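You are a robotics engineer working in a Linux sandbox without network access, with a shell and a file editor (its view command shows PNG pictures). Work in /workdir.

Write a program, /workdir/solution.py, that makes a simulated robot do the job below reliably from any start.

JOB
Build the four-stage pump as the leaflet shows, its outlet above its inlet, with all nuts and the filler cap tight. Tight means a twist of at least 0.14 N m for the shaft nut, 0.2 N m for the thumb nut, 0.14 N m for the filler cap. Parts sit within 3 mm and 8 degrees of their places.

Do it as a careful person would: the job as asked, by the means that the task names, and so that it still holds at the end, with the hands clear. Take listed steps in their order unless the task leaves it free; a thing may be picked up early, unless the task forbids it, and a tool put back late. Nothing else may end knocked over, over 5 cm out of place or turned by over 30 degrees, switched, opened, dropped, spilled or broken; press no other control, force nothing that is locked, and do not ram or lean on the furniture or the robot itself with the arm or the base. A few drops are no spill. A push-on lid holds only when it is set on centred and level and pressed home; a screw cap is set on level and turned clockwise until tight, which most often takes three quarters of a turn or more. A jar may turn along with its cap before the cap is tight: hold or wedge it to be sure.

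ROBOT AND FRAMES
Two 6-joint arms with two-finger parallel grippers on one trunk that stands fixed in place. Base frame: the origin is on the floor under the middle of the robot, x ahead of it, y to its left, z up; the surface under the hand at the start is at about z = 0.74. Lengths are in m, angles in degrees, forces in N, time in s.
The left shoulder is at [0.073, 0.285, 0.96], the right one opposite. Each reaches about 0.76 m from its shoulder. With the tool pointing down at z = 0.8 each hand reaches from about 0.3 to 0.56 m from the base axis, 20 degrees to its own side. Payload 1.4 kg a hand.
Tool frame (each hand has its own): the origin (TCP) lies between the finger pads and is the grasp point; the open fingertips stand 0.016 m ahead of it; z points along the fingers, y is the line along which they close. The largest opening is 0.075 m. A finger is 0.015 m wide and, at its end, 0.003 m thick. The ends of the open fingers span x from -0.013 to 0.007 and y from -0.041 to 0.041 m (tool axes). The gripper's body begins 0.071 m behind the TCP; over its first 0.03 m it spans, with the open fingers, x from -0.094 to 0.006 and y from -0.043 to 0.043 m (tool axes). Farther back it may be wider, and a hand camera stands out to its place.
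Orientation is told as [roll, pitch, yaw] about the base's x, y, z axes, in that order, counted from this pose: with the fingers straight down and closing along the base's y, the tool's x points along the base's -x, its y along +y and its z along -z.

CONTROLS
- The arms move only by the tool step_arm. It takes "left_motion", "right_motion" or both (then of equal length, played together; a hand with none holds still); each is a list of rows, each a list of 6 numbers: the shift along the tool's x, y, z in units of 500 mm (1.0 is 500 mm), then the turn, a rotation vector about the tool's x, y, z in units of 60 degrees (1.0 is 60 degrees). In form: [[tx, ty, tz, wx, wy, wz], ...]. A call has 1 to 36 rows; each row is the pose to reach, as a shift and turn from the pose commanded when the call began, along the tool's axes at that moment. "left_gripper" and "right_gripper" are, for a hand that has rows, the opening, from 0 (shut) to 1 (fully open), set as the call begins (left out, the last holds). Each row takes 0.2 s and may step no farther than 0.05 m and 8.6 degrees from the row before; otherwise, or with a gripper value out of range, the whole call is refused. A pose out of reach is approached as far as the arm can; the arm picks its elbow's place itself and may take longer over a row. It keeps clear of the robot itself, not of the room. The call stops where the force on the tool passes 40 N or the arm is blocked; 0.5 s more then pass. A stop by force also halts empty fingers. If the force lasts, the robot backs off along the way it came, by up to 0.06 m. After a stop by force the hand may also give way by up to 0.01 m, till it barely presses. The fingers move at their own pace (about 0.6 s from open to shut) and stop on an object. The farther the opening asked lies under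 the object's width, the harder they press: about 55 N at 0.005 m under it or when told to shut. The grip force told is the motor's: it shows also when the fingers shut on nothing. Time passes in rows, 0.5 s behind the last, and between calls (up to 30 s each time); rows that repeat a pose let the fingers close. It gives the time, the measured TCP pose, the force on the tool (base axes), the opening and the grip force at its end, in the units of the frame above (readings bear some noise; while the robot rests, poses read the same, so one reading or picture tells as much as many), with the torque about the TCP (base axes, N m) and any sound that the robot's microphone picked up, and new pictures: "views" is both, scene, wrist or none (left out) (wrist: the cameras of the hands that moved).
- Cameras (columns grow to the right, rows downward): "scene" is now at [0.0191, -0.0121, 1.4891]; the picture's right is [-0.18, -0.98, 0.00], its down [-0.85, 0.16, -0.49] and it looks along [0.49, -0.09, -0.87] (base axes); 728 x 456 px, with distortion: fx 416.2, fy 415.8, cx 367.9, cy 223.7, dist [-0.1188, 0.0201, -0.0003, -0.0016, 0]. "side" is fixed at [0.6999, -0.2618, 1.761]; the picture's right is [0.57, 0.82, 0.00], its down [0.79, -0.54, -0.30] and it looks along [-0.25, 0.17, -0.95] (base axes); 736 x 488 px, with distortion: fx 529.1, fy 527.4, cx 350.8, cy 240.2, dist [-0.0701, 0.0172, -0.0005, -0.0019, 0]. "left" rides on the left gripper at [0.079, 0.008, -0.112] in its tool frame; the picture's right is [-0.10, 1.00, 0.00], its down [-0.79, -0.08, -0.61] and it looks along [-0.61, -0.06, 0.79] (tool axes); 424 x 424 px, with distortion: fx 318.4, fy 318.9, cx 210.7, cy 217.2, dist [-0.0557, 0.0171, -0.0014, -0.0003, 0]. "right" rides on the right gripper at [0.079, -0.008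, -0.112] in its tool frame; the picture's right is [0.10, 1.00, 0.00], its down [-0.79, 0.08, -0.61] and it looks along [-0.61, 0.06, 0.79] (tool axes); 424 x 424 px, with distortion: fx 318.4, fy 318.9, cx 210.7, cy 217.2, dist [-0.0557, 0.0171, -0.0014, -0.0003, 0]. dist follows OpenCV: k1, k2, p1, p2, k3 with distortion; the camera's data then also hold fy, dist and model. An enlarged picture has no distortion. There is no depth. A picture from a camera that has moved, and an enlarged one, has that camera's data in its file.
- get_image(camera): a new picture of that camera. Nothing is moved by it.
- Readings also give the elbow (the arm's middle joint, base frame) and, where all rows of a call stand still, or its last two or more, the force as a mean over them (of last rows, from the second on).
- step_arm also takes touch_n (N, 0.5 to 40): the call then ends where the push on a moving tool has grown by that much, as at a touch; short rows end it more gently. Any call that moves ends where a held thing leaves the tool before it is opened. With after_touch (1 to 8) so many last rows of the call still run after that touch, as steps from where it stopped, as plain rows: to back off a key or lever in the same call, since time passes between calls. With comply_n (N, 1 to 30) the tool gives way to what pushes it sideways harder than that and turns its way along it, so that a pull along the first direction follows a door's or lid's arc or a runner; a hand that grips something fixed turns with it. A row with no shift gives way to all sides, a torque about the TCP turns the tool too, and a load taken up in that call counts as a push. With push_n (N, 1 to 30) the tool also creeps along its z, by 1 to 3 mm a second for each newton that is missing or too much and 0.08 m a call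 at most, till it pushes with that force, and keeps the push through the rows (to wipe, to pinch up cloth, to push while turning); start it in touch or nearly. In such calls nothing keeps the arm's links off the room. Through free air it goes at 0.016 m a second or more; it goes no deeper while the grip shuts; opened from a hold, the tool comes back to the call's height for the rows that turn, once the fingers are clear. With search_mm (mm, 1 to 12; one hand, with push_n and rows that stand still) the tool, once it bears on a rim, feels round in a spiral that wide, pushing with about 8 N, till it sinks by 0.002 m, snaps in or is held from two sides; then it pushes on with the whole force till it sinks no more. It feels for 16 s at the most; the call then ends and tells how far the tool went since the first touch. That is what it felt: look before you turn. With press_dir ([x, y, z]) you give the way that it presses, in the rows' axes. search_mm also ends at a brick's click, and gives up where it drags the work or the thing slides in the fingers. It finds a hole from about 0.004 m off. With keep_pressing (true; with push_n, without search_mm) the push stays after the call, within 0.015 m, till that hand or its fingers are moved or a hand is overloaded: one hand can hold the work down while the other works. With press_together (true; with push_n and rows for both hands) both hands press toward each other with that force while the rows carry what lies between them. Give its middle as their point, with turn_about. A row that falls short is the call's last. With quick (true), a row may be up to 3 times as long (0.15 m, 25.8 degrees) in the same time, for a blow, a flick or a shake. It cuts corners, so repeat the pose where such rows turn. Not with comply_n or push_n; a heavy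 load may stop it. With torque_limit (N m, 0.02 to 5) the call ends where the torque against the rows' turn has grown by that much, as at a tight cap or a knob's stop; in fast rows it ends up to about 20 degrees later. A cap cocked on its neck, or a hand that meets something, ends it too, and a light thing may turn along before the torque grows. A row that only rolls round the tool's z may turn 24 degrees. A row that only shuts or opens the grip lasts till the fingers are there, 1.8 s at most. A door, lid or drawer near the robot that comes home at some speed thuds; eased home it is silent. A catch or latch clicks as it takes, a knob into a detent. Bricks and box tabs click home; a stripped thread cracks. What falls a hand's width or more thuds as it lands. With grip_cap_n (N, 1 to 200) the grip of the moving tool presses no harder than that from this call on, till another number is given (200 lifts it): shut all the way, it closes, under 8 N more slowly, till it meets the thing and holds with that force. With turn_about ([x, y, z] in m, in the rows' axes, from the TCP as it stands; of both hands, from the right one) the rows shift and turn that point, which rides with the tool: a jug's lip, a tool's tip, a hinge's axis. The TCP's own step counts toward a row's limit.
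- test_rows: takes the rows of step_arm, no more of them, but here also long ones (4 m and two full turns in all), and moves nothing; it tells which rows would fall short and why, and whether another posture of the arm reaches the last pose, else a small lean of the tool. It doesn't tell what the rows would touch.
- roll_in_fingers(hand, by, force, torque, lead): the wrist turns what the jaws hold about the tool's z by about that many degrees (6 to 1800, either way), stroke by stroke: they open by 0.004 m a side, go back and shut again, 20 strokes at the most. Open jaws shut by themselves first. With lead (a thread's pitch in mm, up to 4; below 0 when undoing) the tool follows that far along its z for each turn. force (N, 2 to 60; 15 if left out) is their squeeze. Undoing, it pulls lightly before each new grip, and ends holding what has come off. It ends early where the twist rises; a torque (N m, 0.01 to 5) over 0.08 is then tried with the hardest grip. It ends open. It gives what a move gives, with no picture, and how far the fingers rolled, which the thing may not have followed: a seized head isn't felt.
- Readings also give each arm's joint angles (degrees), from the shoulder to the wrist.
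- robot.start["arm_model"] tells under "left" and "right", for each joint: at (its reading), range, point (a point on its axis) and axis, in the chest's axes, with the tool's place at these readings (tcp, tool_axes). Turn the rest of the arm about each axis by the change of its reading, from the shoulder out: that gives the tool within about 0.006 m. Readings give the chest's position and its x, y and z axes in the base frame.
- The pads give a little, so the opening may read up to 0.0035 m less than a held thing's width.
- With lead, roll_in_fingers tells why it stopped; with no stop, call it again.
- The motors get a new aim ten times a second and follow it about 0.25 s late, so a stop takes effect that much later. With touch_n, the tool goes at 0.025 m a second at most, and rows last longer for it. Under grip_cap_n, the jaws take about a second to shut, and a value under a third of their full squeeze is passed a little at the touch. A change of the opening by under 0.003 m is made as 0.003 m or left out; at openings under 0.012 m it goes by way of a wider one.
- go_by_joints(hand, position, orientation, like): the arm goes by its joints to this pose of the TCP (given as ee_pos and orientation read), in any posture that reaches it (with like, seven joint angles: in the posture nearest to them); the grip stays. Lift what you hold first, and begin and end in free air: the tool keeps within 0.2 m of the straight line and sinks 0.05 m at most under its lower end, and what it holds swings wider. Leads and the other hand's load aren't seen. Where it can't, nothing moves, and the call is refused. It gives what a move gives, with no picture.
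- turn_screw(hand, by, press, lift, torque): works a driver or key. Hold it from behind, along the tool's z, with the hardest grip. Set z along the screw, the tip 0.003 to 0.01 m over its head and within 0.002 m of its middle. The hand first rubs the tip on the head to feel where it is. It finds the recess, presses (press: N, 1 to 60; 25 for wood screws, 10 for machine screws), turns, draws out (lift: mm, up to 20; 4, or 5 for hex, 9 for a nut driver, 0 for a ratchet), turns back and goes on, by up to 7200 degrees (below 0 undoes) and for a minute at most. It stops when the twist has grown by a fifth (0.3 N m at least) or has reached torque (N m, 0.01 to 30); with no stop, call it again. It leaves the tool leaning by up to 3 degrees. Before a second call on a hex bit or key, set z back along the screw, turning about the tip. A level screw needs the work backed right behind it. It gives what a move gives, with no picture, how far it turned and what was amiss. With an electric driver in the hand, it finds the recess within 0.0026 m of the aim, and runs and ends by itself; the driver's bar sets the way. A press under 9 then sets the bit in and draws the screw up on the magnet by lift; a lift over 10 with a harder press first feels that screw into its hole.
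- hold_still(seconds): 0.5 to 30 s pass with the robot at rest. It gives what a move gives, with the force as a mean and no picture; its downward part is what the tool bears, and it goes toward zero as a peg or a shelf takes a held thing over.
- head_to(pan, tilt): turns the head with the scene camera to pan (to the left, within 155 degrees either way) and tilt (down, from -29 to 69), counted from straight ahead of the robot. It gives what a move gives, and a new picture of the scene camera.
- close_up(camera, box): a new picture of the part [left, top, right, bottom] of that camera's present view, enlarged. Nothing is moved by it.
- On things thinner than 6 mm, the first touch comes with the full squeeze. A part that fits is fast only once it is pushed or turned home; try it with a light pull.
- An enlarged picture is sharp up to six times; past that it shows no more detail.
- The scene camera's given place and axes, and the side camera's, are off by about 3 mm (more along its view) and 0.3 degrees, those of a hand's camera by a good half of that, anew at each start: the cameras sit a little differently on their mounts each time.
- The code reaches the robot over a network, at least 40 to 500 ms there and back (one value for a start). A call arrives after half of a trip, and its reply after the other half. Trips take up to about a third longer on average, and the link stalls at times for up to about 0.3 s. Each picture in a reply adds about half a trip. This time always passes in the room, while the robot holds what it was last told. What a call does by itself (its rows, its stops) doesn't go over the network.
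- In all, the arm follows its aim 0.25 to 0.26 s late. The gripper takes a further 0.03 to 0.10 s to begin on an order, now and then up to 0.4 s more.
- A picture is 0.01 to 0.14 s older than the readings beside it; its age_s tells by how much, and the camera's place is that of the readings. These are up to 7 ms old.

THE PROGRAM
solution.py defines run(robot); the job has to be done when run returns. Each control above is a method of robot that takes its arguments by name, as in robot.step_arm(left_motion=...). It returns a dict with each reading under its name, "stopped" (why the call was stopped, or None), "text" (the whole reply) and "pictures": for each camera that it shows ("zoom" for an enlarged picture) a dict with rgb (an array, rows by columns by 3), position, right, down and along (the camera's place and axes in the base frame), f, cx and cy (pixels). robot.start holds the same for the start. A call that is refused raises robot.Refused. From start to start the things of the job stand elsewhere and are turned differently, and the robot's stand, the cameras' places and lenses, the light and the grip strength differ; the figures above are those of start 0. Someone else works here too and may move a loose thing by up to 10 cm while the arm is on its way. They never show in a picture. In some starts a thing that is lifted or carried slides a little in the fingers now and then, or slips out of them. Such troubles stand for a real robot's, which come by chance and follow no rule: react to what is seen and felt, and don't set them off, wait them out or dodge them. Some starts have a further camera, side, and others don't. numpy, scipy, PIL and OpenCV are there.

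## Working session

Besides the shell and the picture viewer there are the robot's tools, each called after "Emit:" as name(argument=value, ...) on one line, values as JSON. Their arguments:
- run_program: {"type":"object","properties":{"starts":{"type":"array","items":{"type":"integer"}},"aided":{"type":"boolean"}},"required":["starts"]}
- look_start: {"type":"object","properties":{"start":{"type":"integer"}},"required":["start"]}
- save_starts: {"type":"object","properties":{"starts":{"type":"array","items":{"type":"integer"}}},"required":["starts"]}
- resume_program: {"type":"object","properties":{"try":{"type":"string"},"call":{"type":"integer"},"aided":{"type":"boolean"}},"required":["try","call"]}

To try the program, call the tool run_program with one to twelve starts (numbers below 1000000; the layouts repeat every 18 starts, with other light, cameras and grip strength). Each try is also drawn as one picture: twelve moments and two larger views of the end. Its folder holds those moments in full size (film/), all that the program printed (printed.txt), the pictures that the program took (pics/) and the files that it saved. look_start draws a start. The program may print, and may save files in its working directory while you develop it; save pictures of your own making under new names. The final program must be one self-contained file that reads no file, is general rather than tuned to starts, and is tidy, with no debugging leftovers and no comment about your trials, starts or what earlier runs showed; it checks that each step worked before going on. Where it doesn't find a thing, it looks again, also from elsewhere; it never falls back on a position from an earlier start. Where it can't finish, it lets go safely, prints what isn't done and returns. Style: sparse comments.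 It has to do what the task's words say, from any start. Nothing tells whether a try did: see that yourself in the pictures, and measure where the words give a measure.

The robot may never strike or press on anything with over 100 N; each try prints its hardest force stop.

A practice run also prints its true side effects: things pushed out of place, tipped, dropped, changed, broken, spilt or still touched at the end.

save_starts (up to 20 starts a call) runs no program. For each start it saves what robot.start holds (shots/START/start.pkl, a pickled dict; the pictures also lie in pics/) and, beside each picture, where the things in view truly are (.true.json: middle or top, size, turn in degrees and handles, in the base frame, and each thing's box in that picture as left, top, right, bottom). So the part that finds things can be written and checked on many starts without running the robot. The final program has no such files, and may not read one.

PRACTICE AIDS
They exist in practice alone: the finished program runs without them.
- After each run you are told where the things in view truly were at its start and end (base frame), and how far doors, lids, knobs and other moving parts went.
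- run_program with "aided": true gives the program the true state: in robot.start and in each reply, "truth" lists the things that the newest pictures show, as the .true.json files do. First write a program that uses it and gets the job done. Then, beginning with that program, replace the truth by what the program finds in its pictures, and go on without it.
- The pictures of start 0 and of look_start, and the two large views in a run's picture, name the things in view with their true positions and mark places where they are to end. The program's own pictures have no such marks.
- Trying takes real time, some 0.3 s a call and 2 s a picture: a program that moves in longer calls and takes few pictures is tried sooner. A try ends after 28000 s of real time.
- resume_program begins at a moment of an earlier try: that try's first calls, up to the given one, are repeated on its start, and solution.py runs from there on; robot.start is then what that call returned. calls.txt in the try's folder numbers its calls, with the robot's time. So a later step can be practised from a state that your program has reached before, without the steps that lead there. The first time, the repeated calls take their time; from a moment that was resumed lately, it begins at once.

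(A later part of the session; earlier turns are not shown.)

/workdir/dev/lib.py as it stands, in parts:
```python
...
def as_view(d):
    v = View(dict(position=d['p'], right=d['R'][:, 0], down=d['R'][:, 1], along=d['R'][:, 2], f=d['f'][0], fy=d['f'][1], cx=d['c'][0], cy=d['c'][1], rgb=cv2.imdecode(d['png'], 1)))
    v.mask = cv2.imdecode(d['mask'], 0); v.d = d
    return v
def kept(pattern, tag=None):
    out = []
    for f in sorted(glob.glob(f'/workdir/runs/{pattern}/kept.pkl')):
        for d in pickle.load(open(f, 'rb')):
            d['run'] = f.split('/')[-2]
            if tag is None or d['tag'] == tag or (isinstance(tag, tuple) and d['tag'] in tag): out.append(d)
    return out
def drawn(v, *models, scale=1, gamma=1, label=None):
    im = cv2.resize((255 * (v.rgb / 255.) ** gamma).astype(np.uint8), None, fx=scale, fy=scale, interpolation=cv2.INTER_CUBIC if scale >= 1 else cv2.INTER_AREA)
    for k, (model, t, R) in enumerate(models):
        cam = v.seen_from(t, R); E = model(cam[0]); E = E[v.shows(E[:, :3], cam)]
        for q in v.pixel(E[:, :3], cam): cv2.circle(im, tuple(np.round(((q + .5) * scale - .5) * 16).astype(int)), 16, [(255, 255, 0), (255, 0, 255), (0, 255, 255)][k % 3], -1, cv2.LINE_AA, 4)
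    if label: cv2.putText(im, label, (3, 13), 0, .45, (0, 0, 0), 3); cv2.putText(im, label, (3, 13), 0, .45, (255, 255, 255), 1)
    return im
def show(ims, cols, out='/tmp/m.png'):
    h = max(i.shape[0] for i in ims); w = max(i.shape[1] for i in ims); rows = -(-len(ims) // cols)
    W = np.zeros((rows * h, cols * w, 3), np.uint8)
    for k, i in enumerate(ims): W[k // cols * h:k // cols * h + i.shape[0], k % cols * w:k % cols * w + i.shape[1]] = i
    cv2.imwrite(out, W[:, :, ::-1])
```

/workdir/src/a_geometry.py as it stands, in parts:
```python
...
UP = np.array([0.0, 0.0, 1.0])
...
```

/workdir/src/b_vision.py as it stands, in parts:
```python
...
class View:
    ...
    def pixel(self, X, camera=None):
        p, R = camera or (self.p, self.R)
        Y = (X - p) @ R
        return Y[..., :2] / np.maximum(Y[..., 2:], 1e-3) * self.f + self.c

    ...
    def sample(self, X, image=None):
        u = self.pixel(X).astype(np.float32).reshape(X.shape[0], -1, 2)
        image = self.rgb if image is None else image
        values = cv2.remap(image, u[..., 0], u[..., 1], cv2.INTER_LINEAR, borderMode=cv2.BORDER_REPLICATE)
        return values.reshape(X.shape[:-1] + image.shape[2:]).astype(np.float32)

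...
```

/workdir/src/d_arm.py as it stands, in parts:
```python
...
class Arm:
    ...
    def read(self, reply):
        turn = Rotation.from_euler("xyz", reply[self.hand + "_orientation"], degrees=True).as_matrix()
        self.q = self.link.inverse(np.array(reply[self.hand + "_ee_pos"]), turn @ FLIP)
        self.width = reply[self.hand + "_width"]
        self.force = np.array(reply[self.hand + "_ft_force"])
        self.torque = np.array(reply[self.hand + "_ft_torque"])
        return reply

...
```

Emit:
run_program(starts=[6], aided=true)

```text
start 6: the program ran to its end; ended at 193 s after 174 calls; force stops 0; side effects: none; picture: runs/009_start6/film.png
truly, at the start (base frame, m): shaft seal middle [0.435, -0.132, 0.749], turned -94.0 degrees; impeller middle [0.609, -0.064, 0.746], turned -83.0 degrees; shaft sleeve middle [0.431, -0.185, 0.75], turned -94.0 degrees; diffuser middle [0.51, 0.296, 0.754], turned -83.0 degrees; impeller middle [0.543, -0.275, 0.746], turned -43.0 degrees; shaft sleeve middle [0.427, -0.238, 0.75], turned -94.0 degrees; diffuser middle [0.361, 0.143, 0.754], turned 180.0 degrees; impeller middle [0.613, 0.022, 0.746], turned 146.0 degrees; shaft sleeve middle [0.423, -0.291, 0.75], turned -94.0 degrees; diffuser middle [0.46, 0.211, 0.754], turned -164.0 degrees; impeller middle [0.565, 0.18, 0.746], turned -17.0 degrees; diffuser middle [0.639, 0.326, 0.754], turned -36.0 degrees; outlet head middle [0.364, 0.354, 0.76], turned -153.0 degrees; rod collar middle [0.381, -0.128, 0.748], turned -94.0 degrees; rod collar middle [0.377, -0.181, 0.748], turned -94.0 degrees; shaft nut middle [0.419, -0.344, 0.751], turned -94.0 degrees
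truly, at the end (base frame, m): shaft seal middle [0.435, -0.132, 0.749], turned -94.0 degrees; impeller middle [0.609, -0.064, 0.746], turned -83.0 degrees; shaft sleeve middle [0.431, -0.185, 0.75], turned -94.0 degrees; diffuser middle [0.51, 0.296, 0.754], turned -83.0 degrees; impeller middle [0.543, -0.275, 0.746], turned -43.0 degrees; shaft sleeve middle [0.427, -0.238, 0.75], turned -94.0 degrees; diffuser middle [0.361, 0.143, 0.754], turned 180.0 degrees; impeller middle [0.613, 0.022, 0.746], turned 146.0 degrees; shaft sleeve middle [0.423, -0.291, 0.75], turned -94.0 degrees; diffuser middle [0.46, 0.211, 0.754], turned -164.0 degrees; impeller middle [0.565, 0.18, 0.746], turned -17.0 degrees; diffuser middle [0.639, 0.326, 0.754], turned -36.0 degrees; outlet head middle [0.364, 0.354, 0.76], turned -153.0 degrees; rod collar middle [0.381, -0.128, 0.748], turned -94.0 degrees; rod collar middle [0.377, -0.181, 0.748], turned -94.0 degrees; shaft nut middle [0.419, -0.344, 0.751], turned -94.0 degrees
pump [0.4892 0.0522 0.7452] [ 0.0026 -0.0016  0.0641] 0.6574635500669602
left 0 [0.4071 0.1042 0.9156] score 0.71 [ 10.7097 -22.1276  17.9532] [-4.5918 -3.5299  2.9254] 0.157140553559052
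left 1 [0.4368 0.1317 0.8663] score 0.67 [ 0.004  -0.1273  2.0546] [-0.0782 -0.2613 -0.0895] 0.29679918151406387
left 2 [0.3923 0.0654 0.9386] score 0.74 [-1.0006 -2.5109  0.0256] [-0.0716 -0.0684 -0.0346] 0.799105700432325
left 3 [0.3871 0.0578 0.8582] score 0.74 [ 0.0729 -1.8854  0.7161] [ 0.0449 -0.0548 -0.0442] 1.506083855716876
left 4 [0.4317 0.1278 0.9626] score 0.72 [-0.2036 -0.5766  0.5833] [-0.0884  0.0067  0.0148] 1.9544507867072334
left 5 [0.4013 0.1068 0.8854] score 0.73 [-0.598  -0.9937 -0.4153] [ 0.0538 -0.0576 -0.0035] 2.301669862635832
[ 0.1839 -0.2398  0.2854  5.285   1.0847 -3.5442  0.1317 -0.4718 -0.6688 -0.1019] [17.1503 -2.5836 -4.9106]
right 0 [ 0.4172 -0.0112  0.9154] score 0.74 [-4.1649  2.7541 -0.4388] [1.0984 1.4479 0.9855] 0.0791283607478371
right 1 [0.3987 0.0271 0.8663] score 0.74 [0.9128 3.1868 0.5689] [-0.0968  0.0011  0.1154] 1.001494251385264
right 2 [ 0.4512 -0.0364  0.9383] score 0.71 [-1.5671  2.3666  0.433 ] [ 0.4489 -0.0254  0.0841] 1.6716549604478634
right 3 [ 0.4526 -0.0425  0.8577] score 0.69 [-1.3224 -0.5377  1.3501] [ 0.0692 -0.0766  0.0709] 2.1075725565564682
right 4 [0.4037 0.0165 0.9627] score 0.76 [-0.6161  0.4065 -0.292 ] [0.0975 0.0004 0.0447] 2.4120255276715032
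right 5 [ 0.4119 -0.0146  0.8854] score 0.72 [ 0.5247 -0.3357 -0.648 ] [ 0.054   0.0378 -0.0057] 2.1847631016112916
[ 0.1695 -0.0622  0.4482 -1.1283 -1.8956 -0.4593 -0.016  -0.2297 -0.9808 -0.0379] [-6.5437  3.079  -1.6688]
calls 174 real 82 cpu 3
```

```bash
cd /workdir; cat > /tmp/t.py <<'EOF'
exec(open('/workdir/dev/lib.py').read())
K=kept('009*'); print([(d['tag'],d.get('hand','')[:1]) for d in K if d['tag']!='calib'])
show([drawn(as_view(d),label=d['tag'],scale=.85) for d in K if d['tag'] in('shaft seal','shaft sleeve','rod collar','shaft nut')],4,'/tmp/m1.png')
show([drawn(as_view(d),label=d['tag'],scale=.85) for d in K if d['tag'] in('thumb nut','cap','impeller','diffuser','outlet head')][:20],5,'/tmp/m2.png')
show([drawn(as_view(d),label=d['tag'],scale=.85) for d in K if d['tag'] in('near','tip')][:16],4,'/tmp/m.png')
EOF
python3 /tmp/t.py
```

```text
[('scene pump', ''), ('outlet head', 'l'), ('fingers', 'l'), ('outlet head', 'l'), ('outlet head', 'l'), ('outlet head', 'l'), ('diffuser', 'l'), ('fingers', 'l'), ('diffuser', 'l'), ('diffuser', 'l'), ('diffuser', 'l'), ('impeller', 'l'), ('fingers', 'l'), ('impeller', 'l'), ('impeller', 'l'), ('near', 'l'), ('tip', 'l'), ('near', 'l'), ('tip', 'l'), ('near', 'l'), ('tip', 'l'), ('near', 'l'), ('tip', 'l'), ('cap', 'r'), ('fingers', 'r'), ('cap', 'r'), ('cap', 'r'), ('cap', 'r'), ('thumb nut', 'r'), ('fingers', 'r'), ('thumb nut', 'r'), ('thumb nut', 'r'), ('thumb nut', 'r'), ('rod collar', 'r'), ('fingers', 'r'), ('rod collar', 'r'), ('rod collar', 'r'), ('rod collar', 'r'), ('shaft nut', 'r'), ('fingers', 'r'), ('shaft nut', 'r'), ('shaft nut', 'r'), ('shaft nut', 'r'), ('shaft sleeve', 'r'), ('fingers', 'r'), ('shaft sleeve', 'r'), ('shaft sleeve', 'r'), ('shaft sleeve', 'r'), ('shaft seal', 'r'), ('fingers',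 'r'), ('shaft seal', 'r'), ('shaft seal', 'r'), ('shaft seal', 'r'), ('impeller', 'r'), ('fingers', 'r'), ('impeller', 'r'), ('impeller', 'r'), ('near', 'r'), ('tip', 'r'), ('near', 'r'), ('tip', 'r'), ('near', 'r'), ('tip', 'r'), ('near', 'r'), ('tip', 'r')]
```

View /tmp/m1.png

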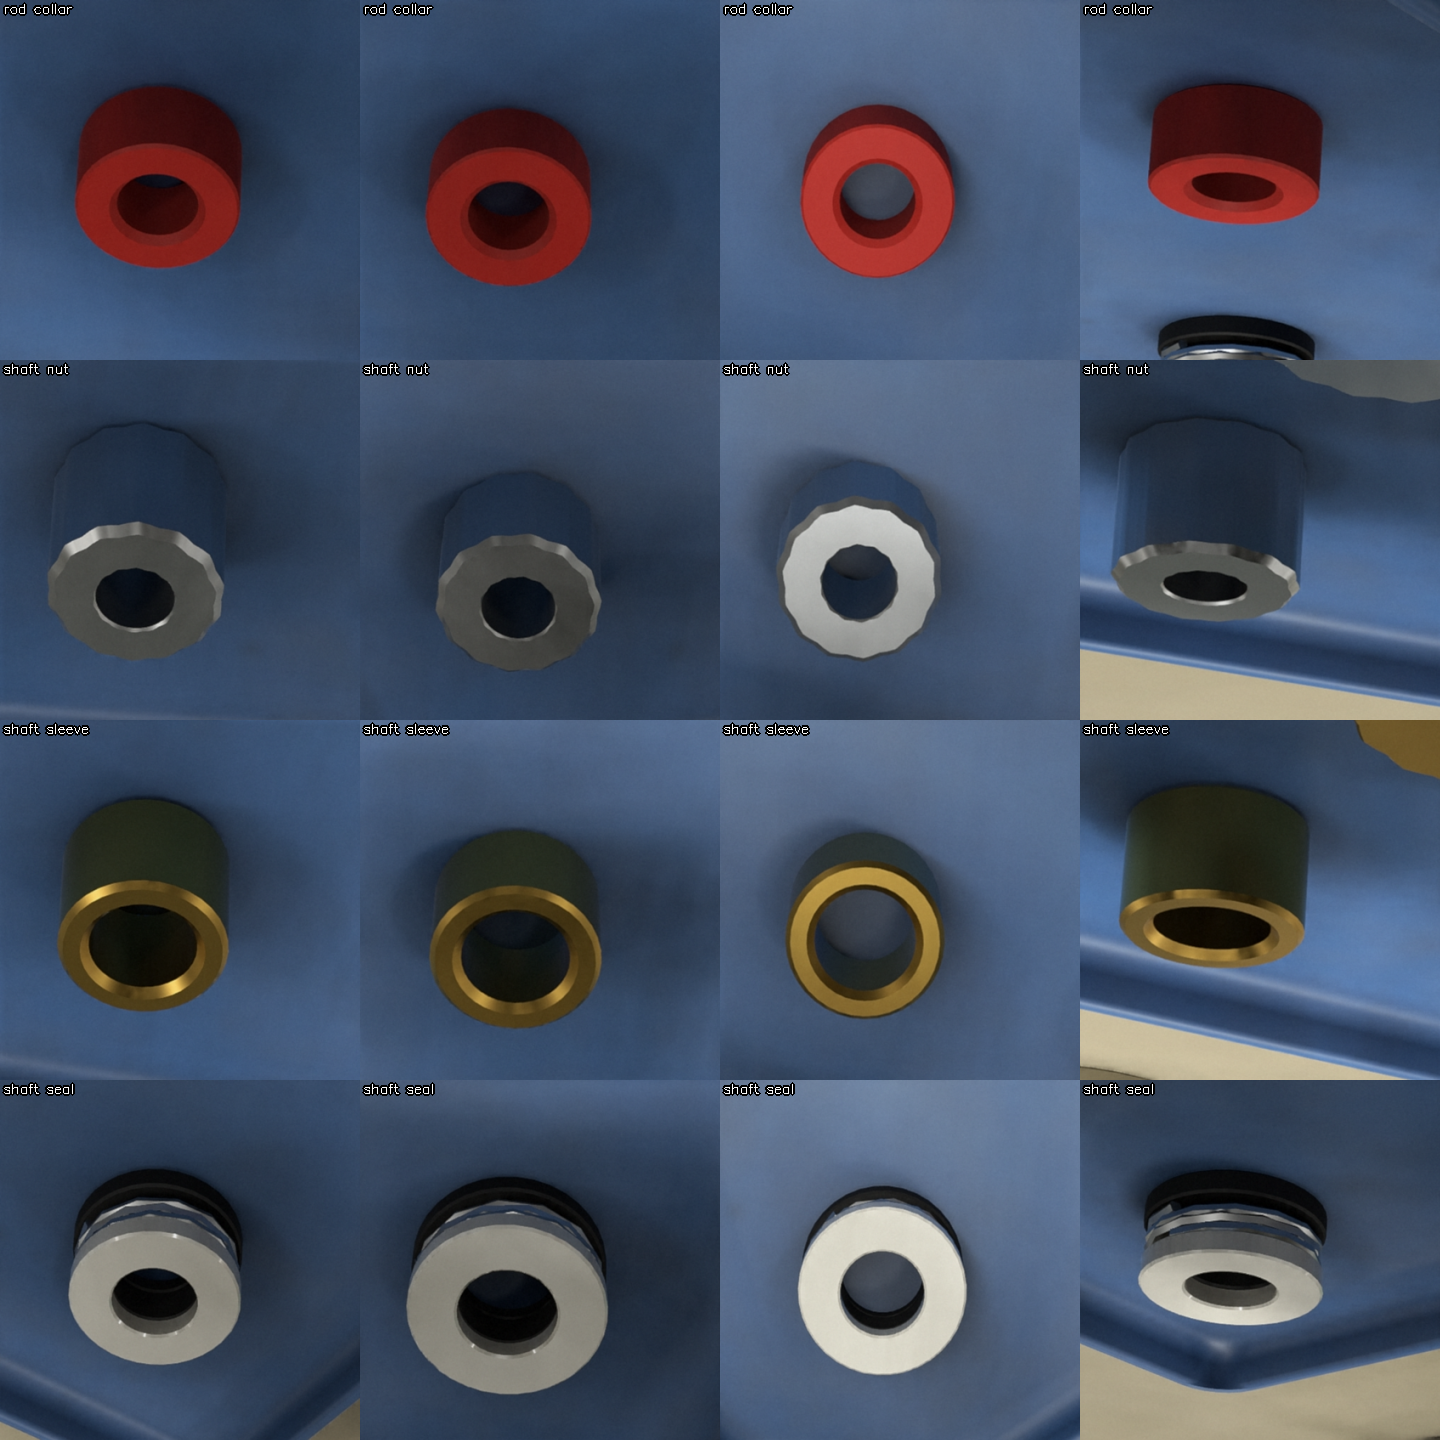

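View /tmp/m2.png

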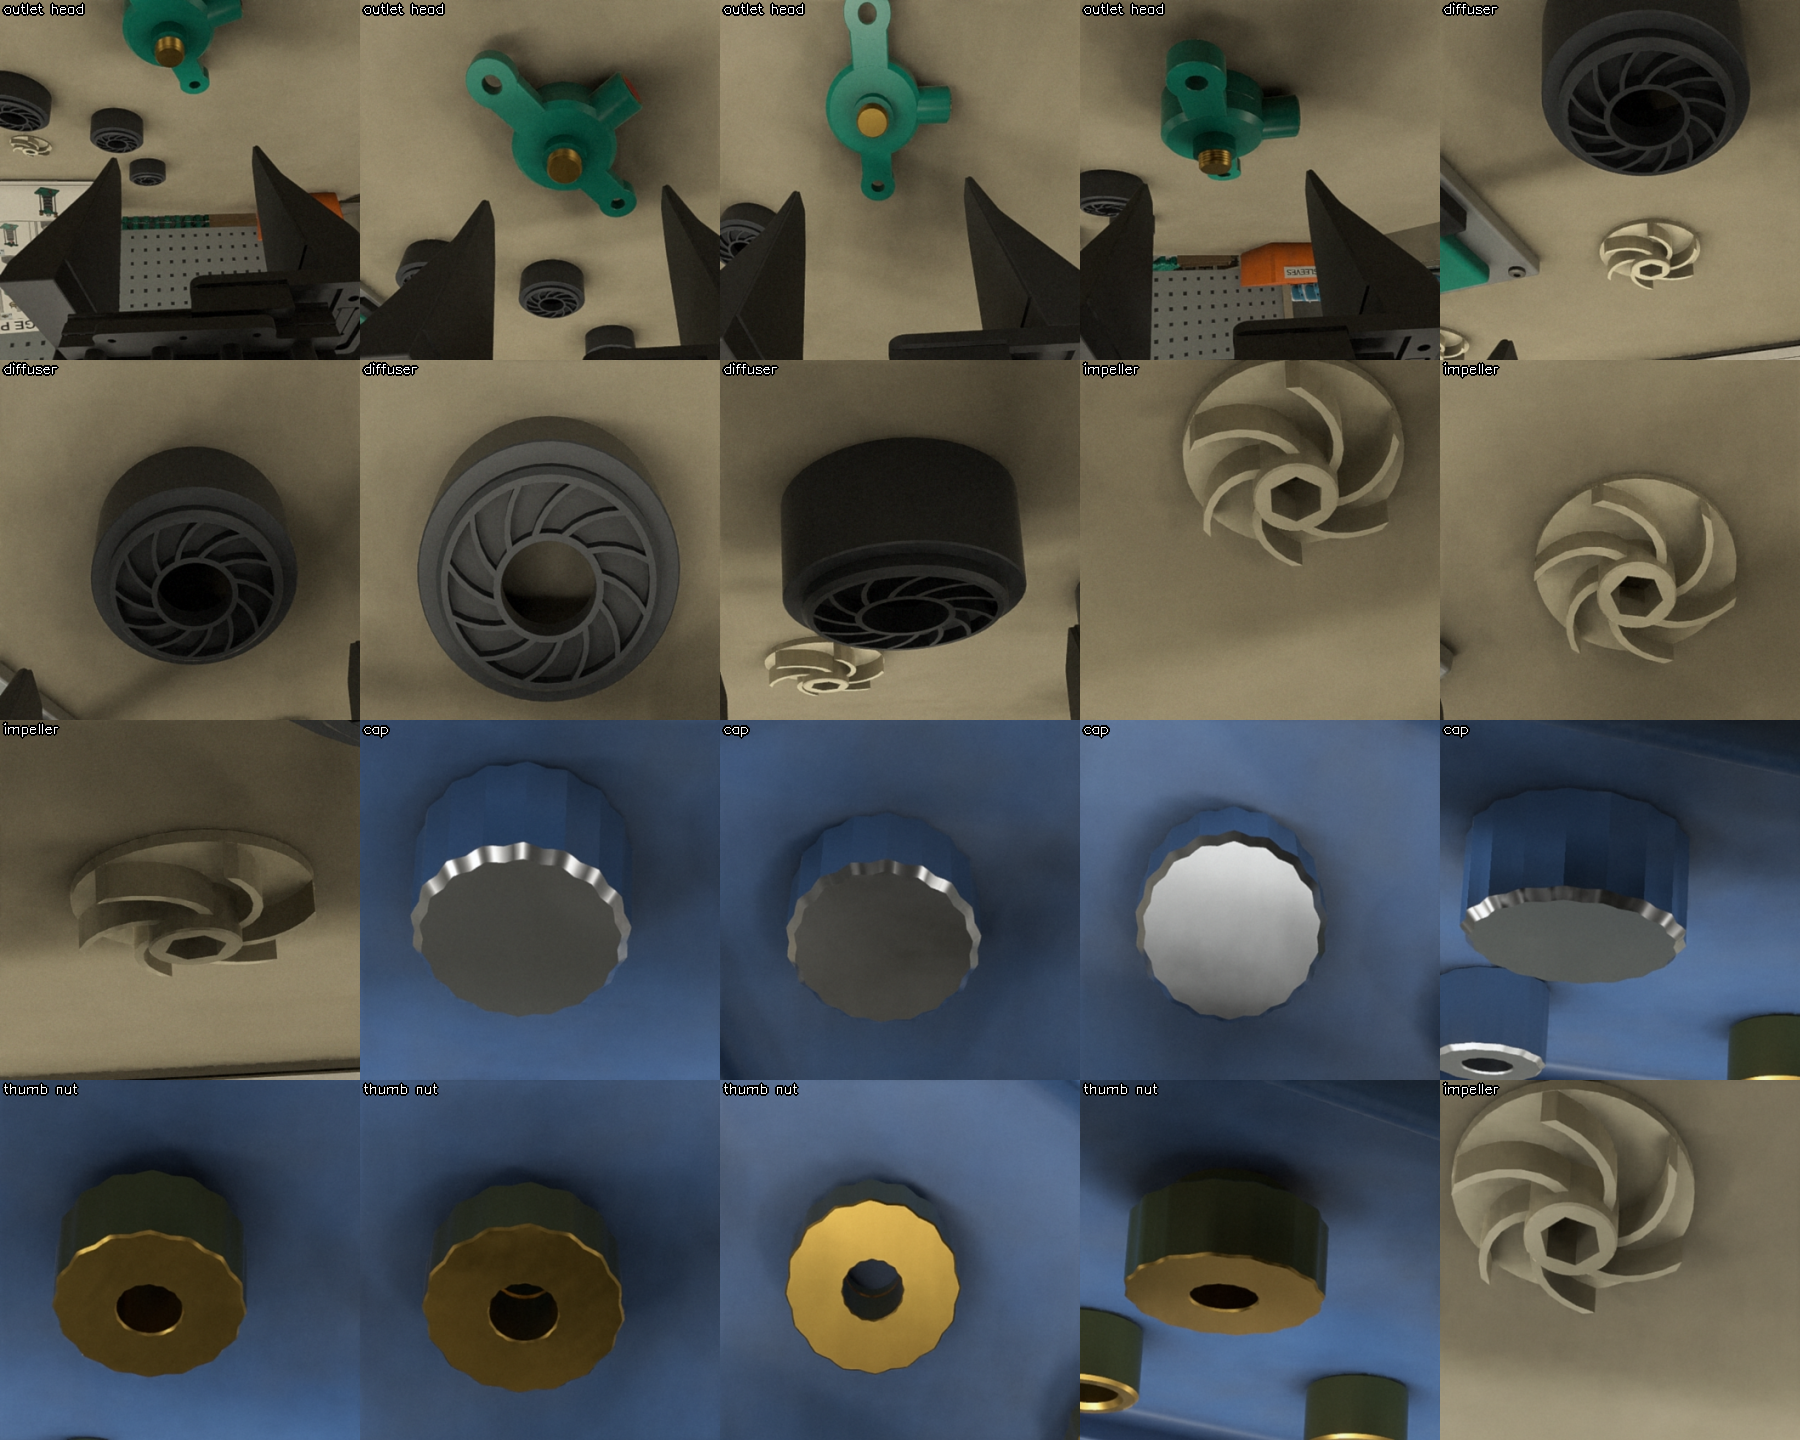

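View /tmp/m.png

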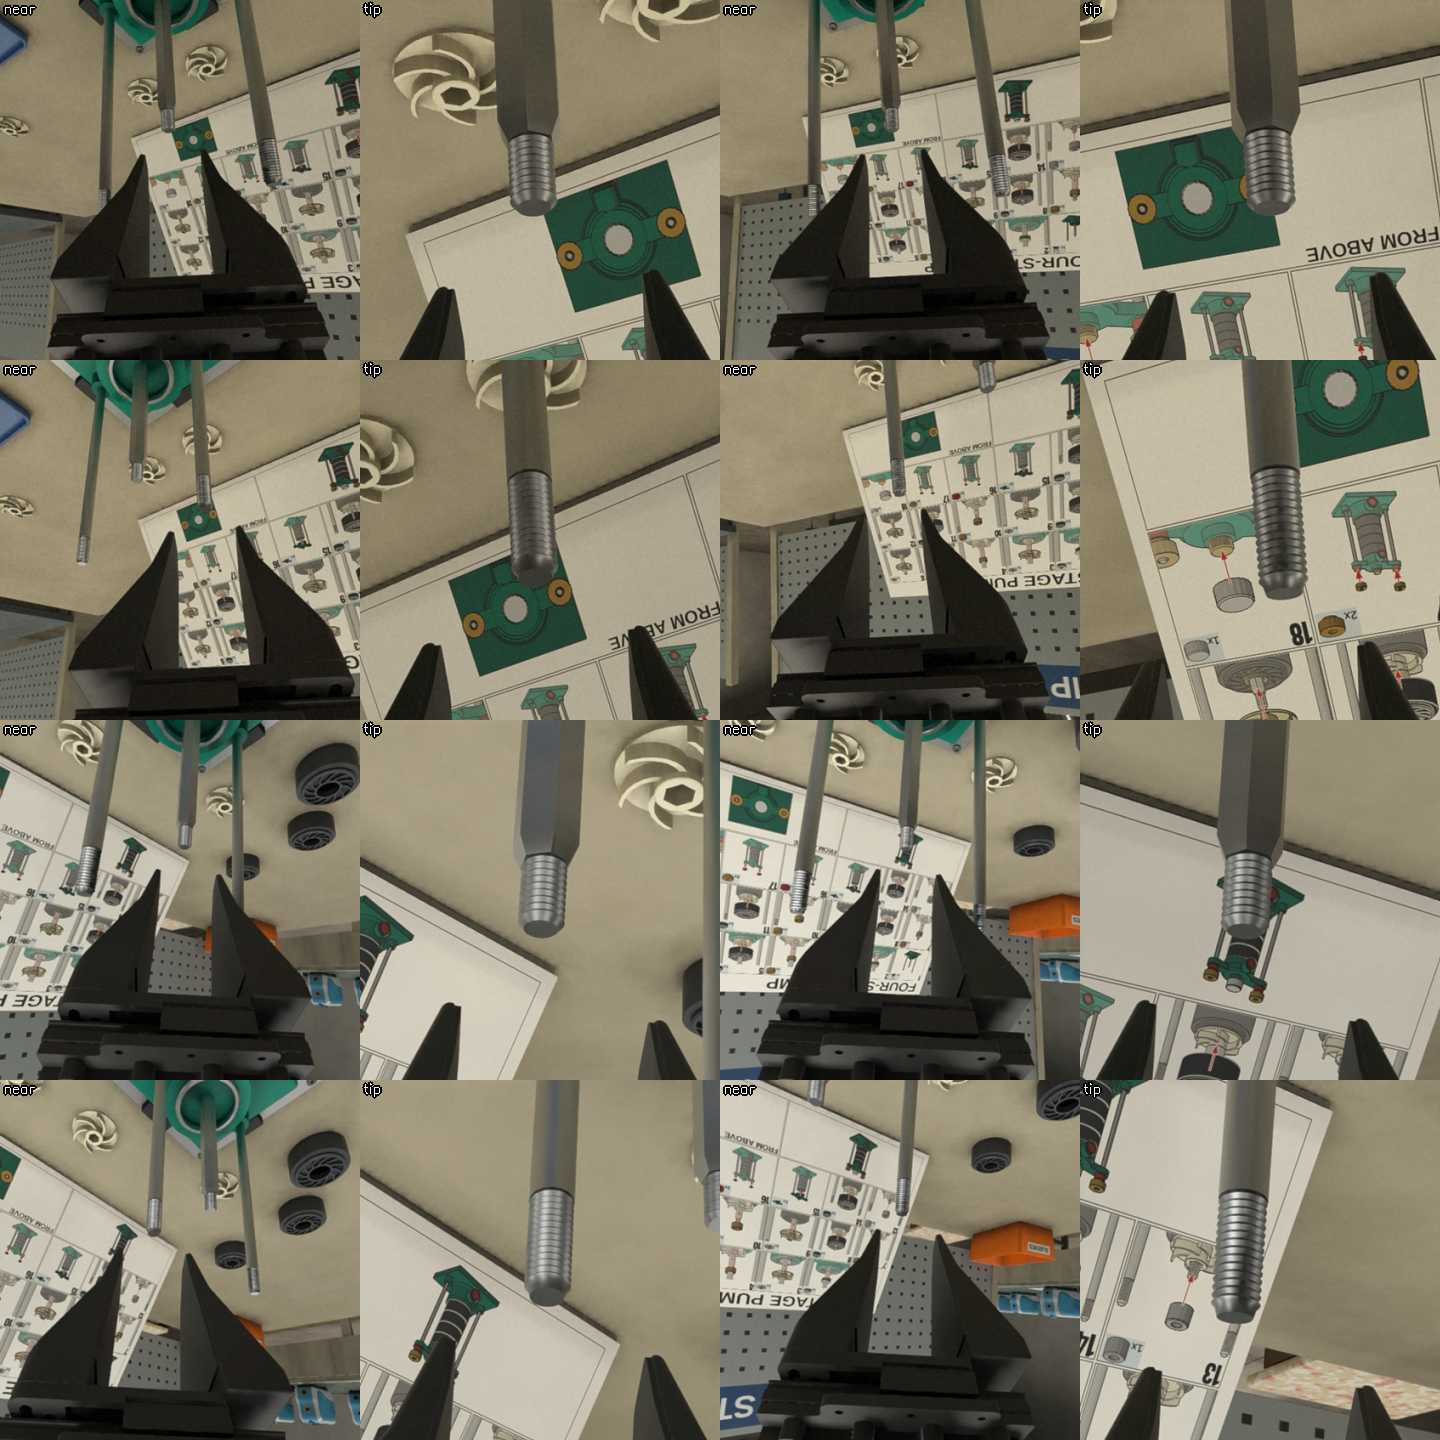

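```bash
cd /workdir; cat > /tmp/t.py <<'EOF'
exec(open('/workdir/dev/lib.py').read())
def rect(v,c,half,n=600,step=.005,gam=.8):
    g=(np.arange(n)-(n-1)/2)/n*2*half; X=np.stack([*np.meshgrid(g,-g),np.zeros((n,n))],-1)+c
    im=v.sample(X); im=(255*(im/im.max())**gam).astype(np.uint8).copy()
    for a in np.arange(-half//step*step,half,step):
        for b in np.arange(-half//step*step,half,step):
            cv2.circle(im,(int(round(n/2+a/half*n/2)),int(round(n/2-b/half*n/2))),3 if abs(a)+abs(b)<1e-6 else 1,(255,255,0),-1)
    return im
ims=[]
for tag,k,z,half,st in (('impeller',1,.008,.03,.005),('outlet head',2,.026,.07,.01),('diffuser',2,.028,.035,.005),('shaft nut',2,.014,.015,.005),('thumb nut',2,.013,.018,.005),('cap',2,.014,.018,.005)):
    d=kept('009*',tag)[k]; print(tag,d['t'],d['yaw']); ims.append(rect(as_view(d),d['t']+z*UP,half,step=st))
show(ims,3)
EOF
python3 /tmp/t.py
```

```text
impeller [0.5592 0.1822 0.74  ] -17.0
outlet head [0.3582 0.3562 0.74  ] -153.0
diffuser [0.4542 0.2132 0.74  ] -164.0
shaft nut [ 0.4132 -0.3418  0.744 ] -94.0
thumb nut [ 0.3632 -0.2848  0.744 ] 0
cap [ 0.3592 -0.3378  0.744 ] 0
```

View /tmp/m.png

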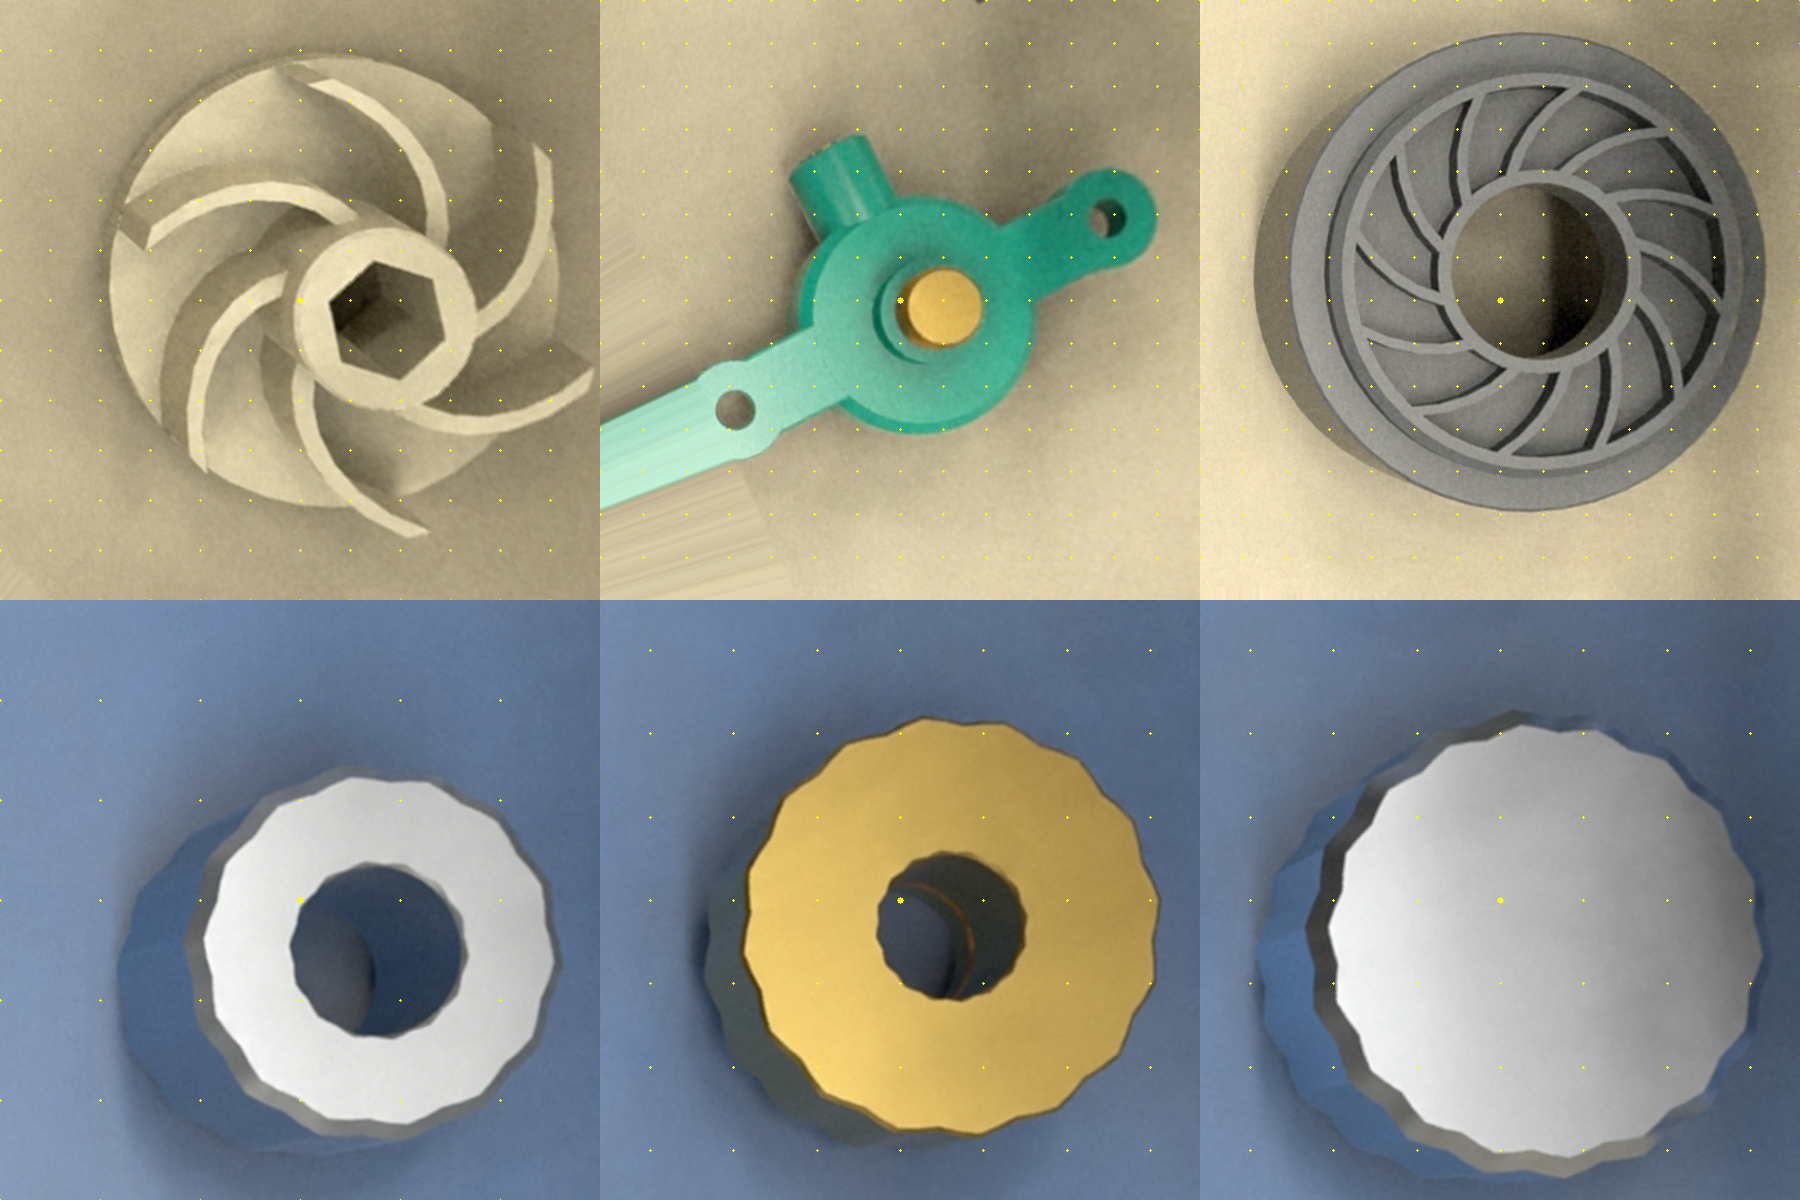

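```bash
cd /workdir; cat > /tmp/t.py <<'EOF'
exec(open('/workdir/dev/lib.py').read())
K=kept('009*','outlet head')
ims=[]
for d in K[1:]:
    v=as_view(d); u=v.pixel(d['t']+.02*UP).astype(int); im=drawn(v,gamma=.6,scale=2.2); u=(u*2.2).astype(int)
    ims.append(im[0:600,max(0,u[0]-300):u[0]+300]); print(v.p-d['t'])
F=kept('009*','fingers')
for d in (F[0],F[4],F[6]):
    v=as_view(d); im=drawn(v,gamma=.5,scale=1.4); m=cv2.resize(v.mask,im.shape[1::-1]); im[cv2.Canny(m*255,50,100)>0]=(255,255,0); ims.append(im); print(d['width'])
show(ims,3)
EOF
python3 /tmp/t.py
```

```text
[-0.0954  0.0218  0.1838]
[-0.0549 -0.0241  0.2189]
[-0.1413 -0.06    0.1039]
0.075
0.075
0.075
```

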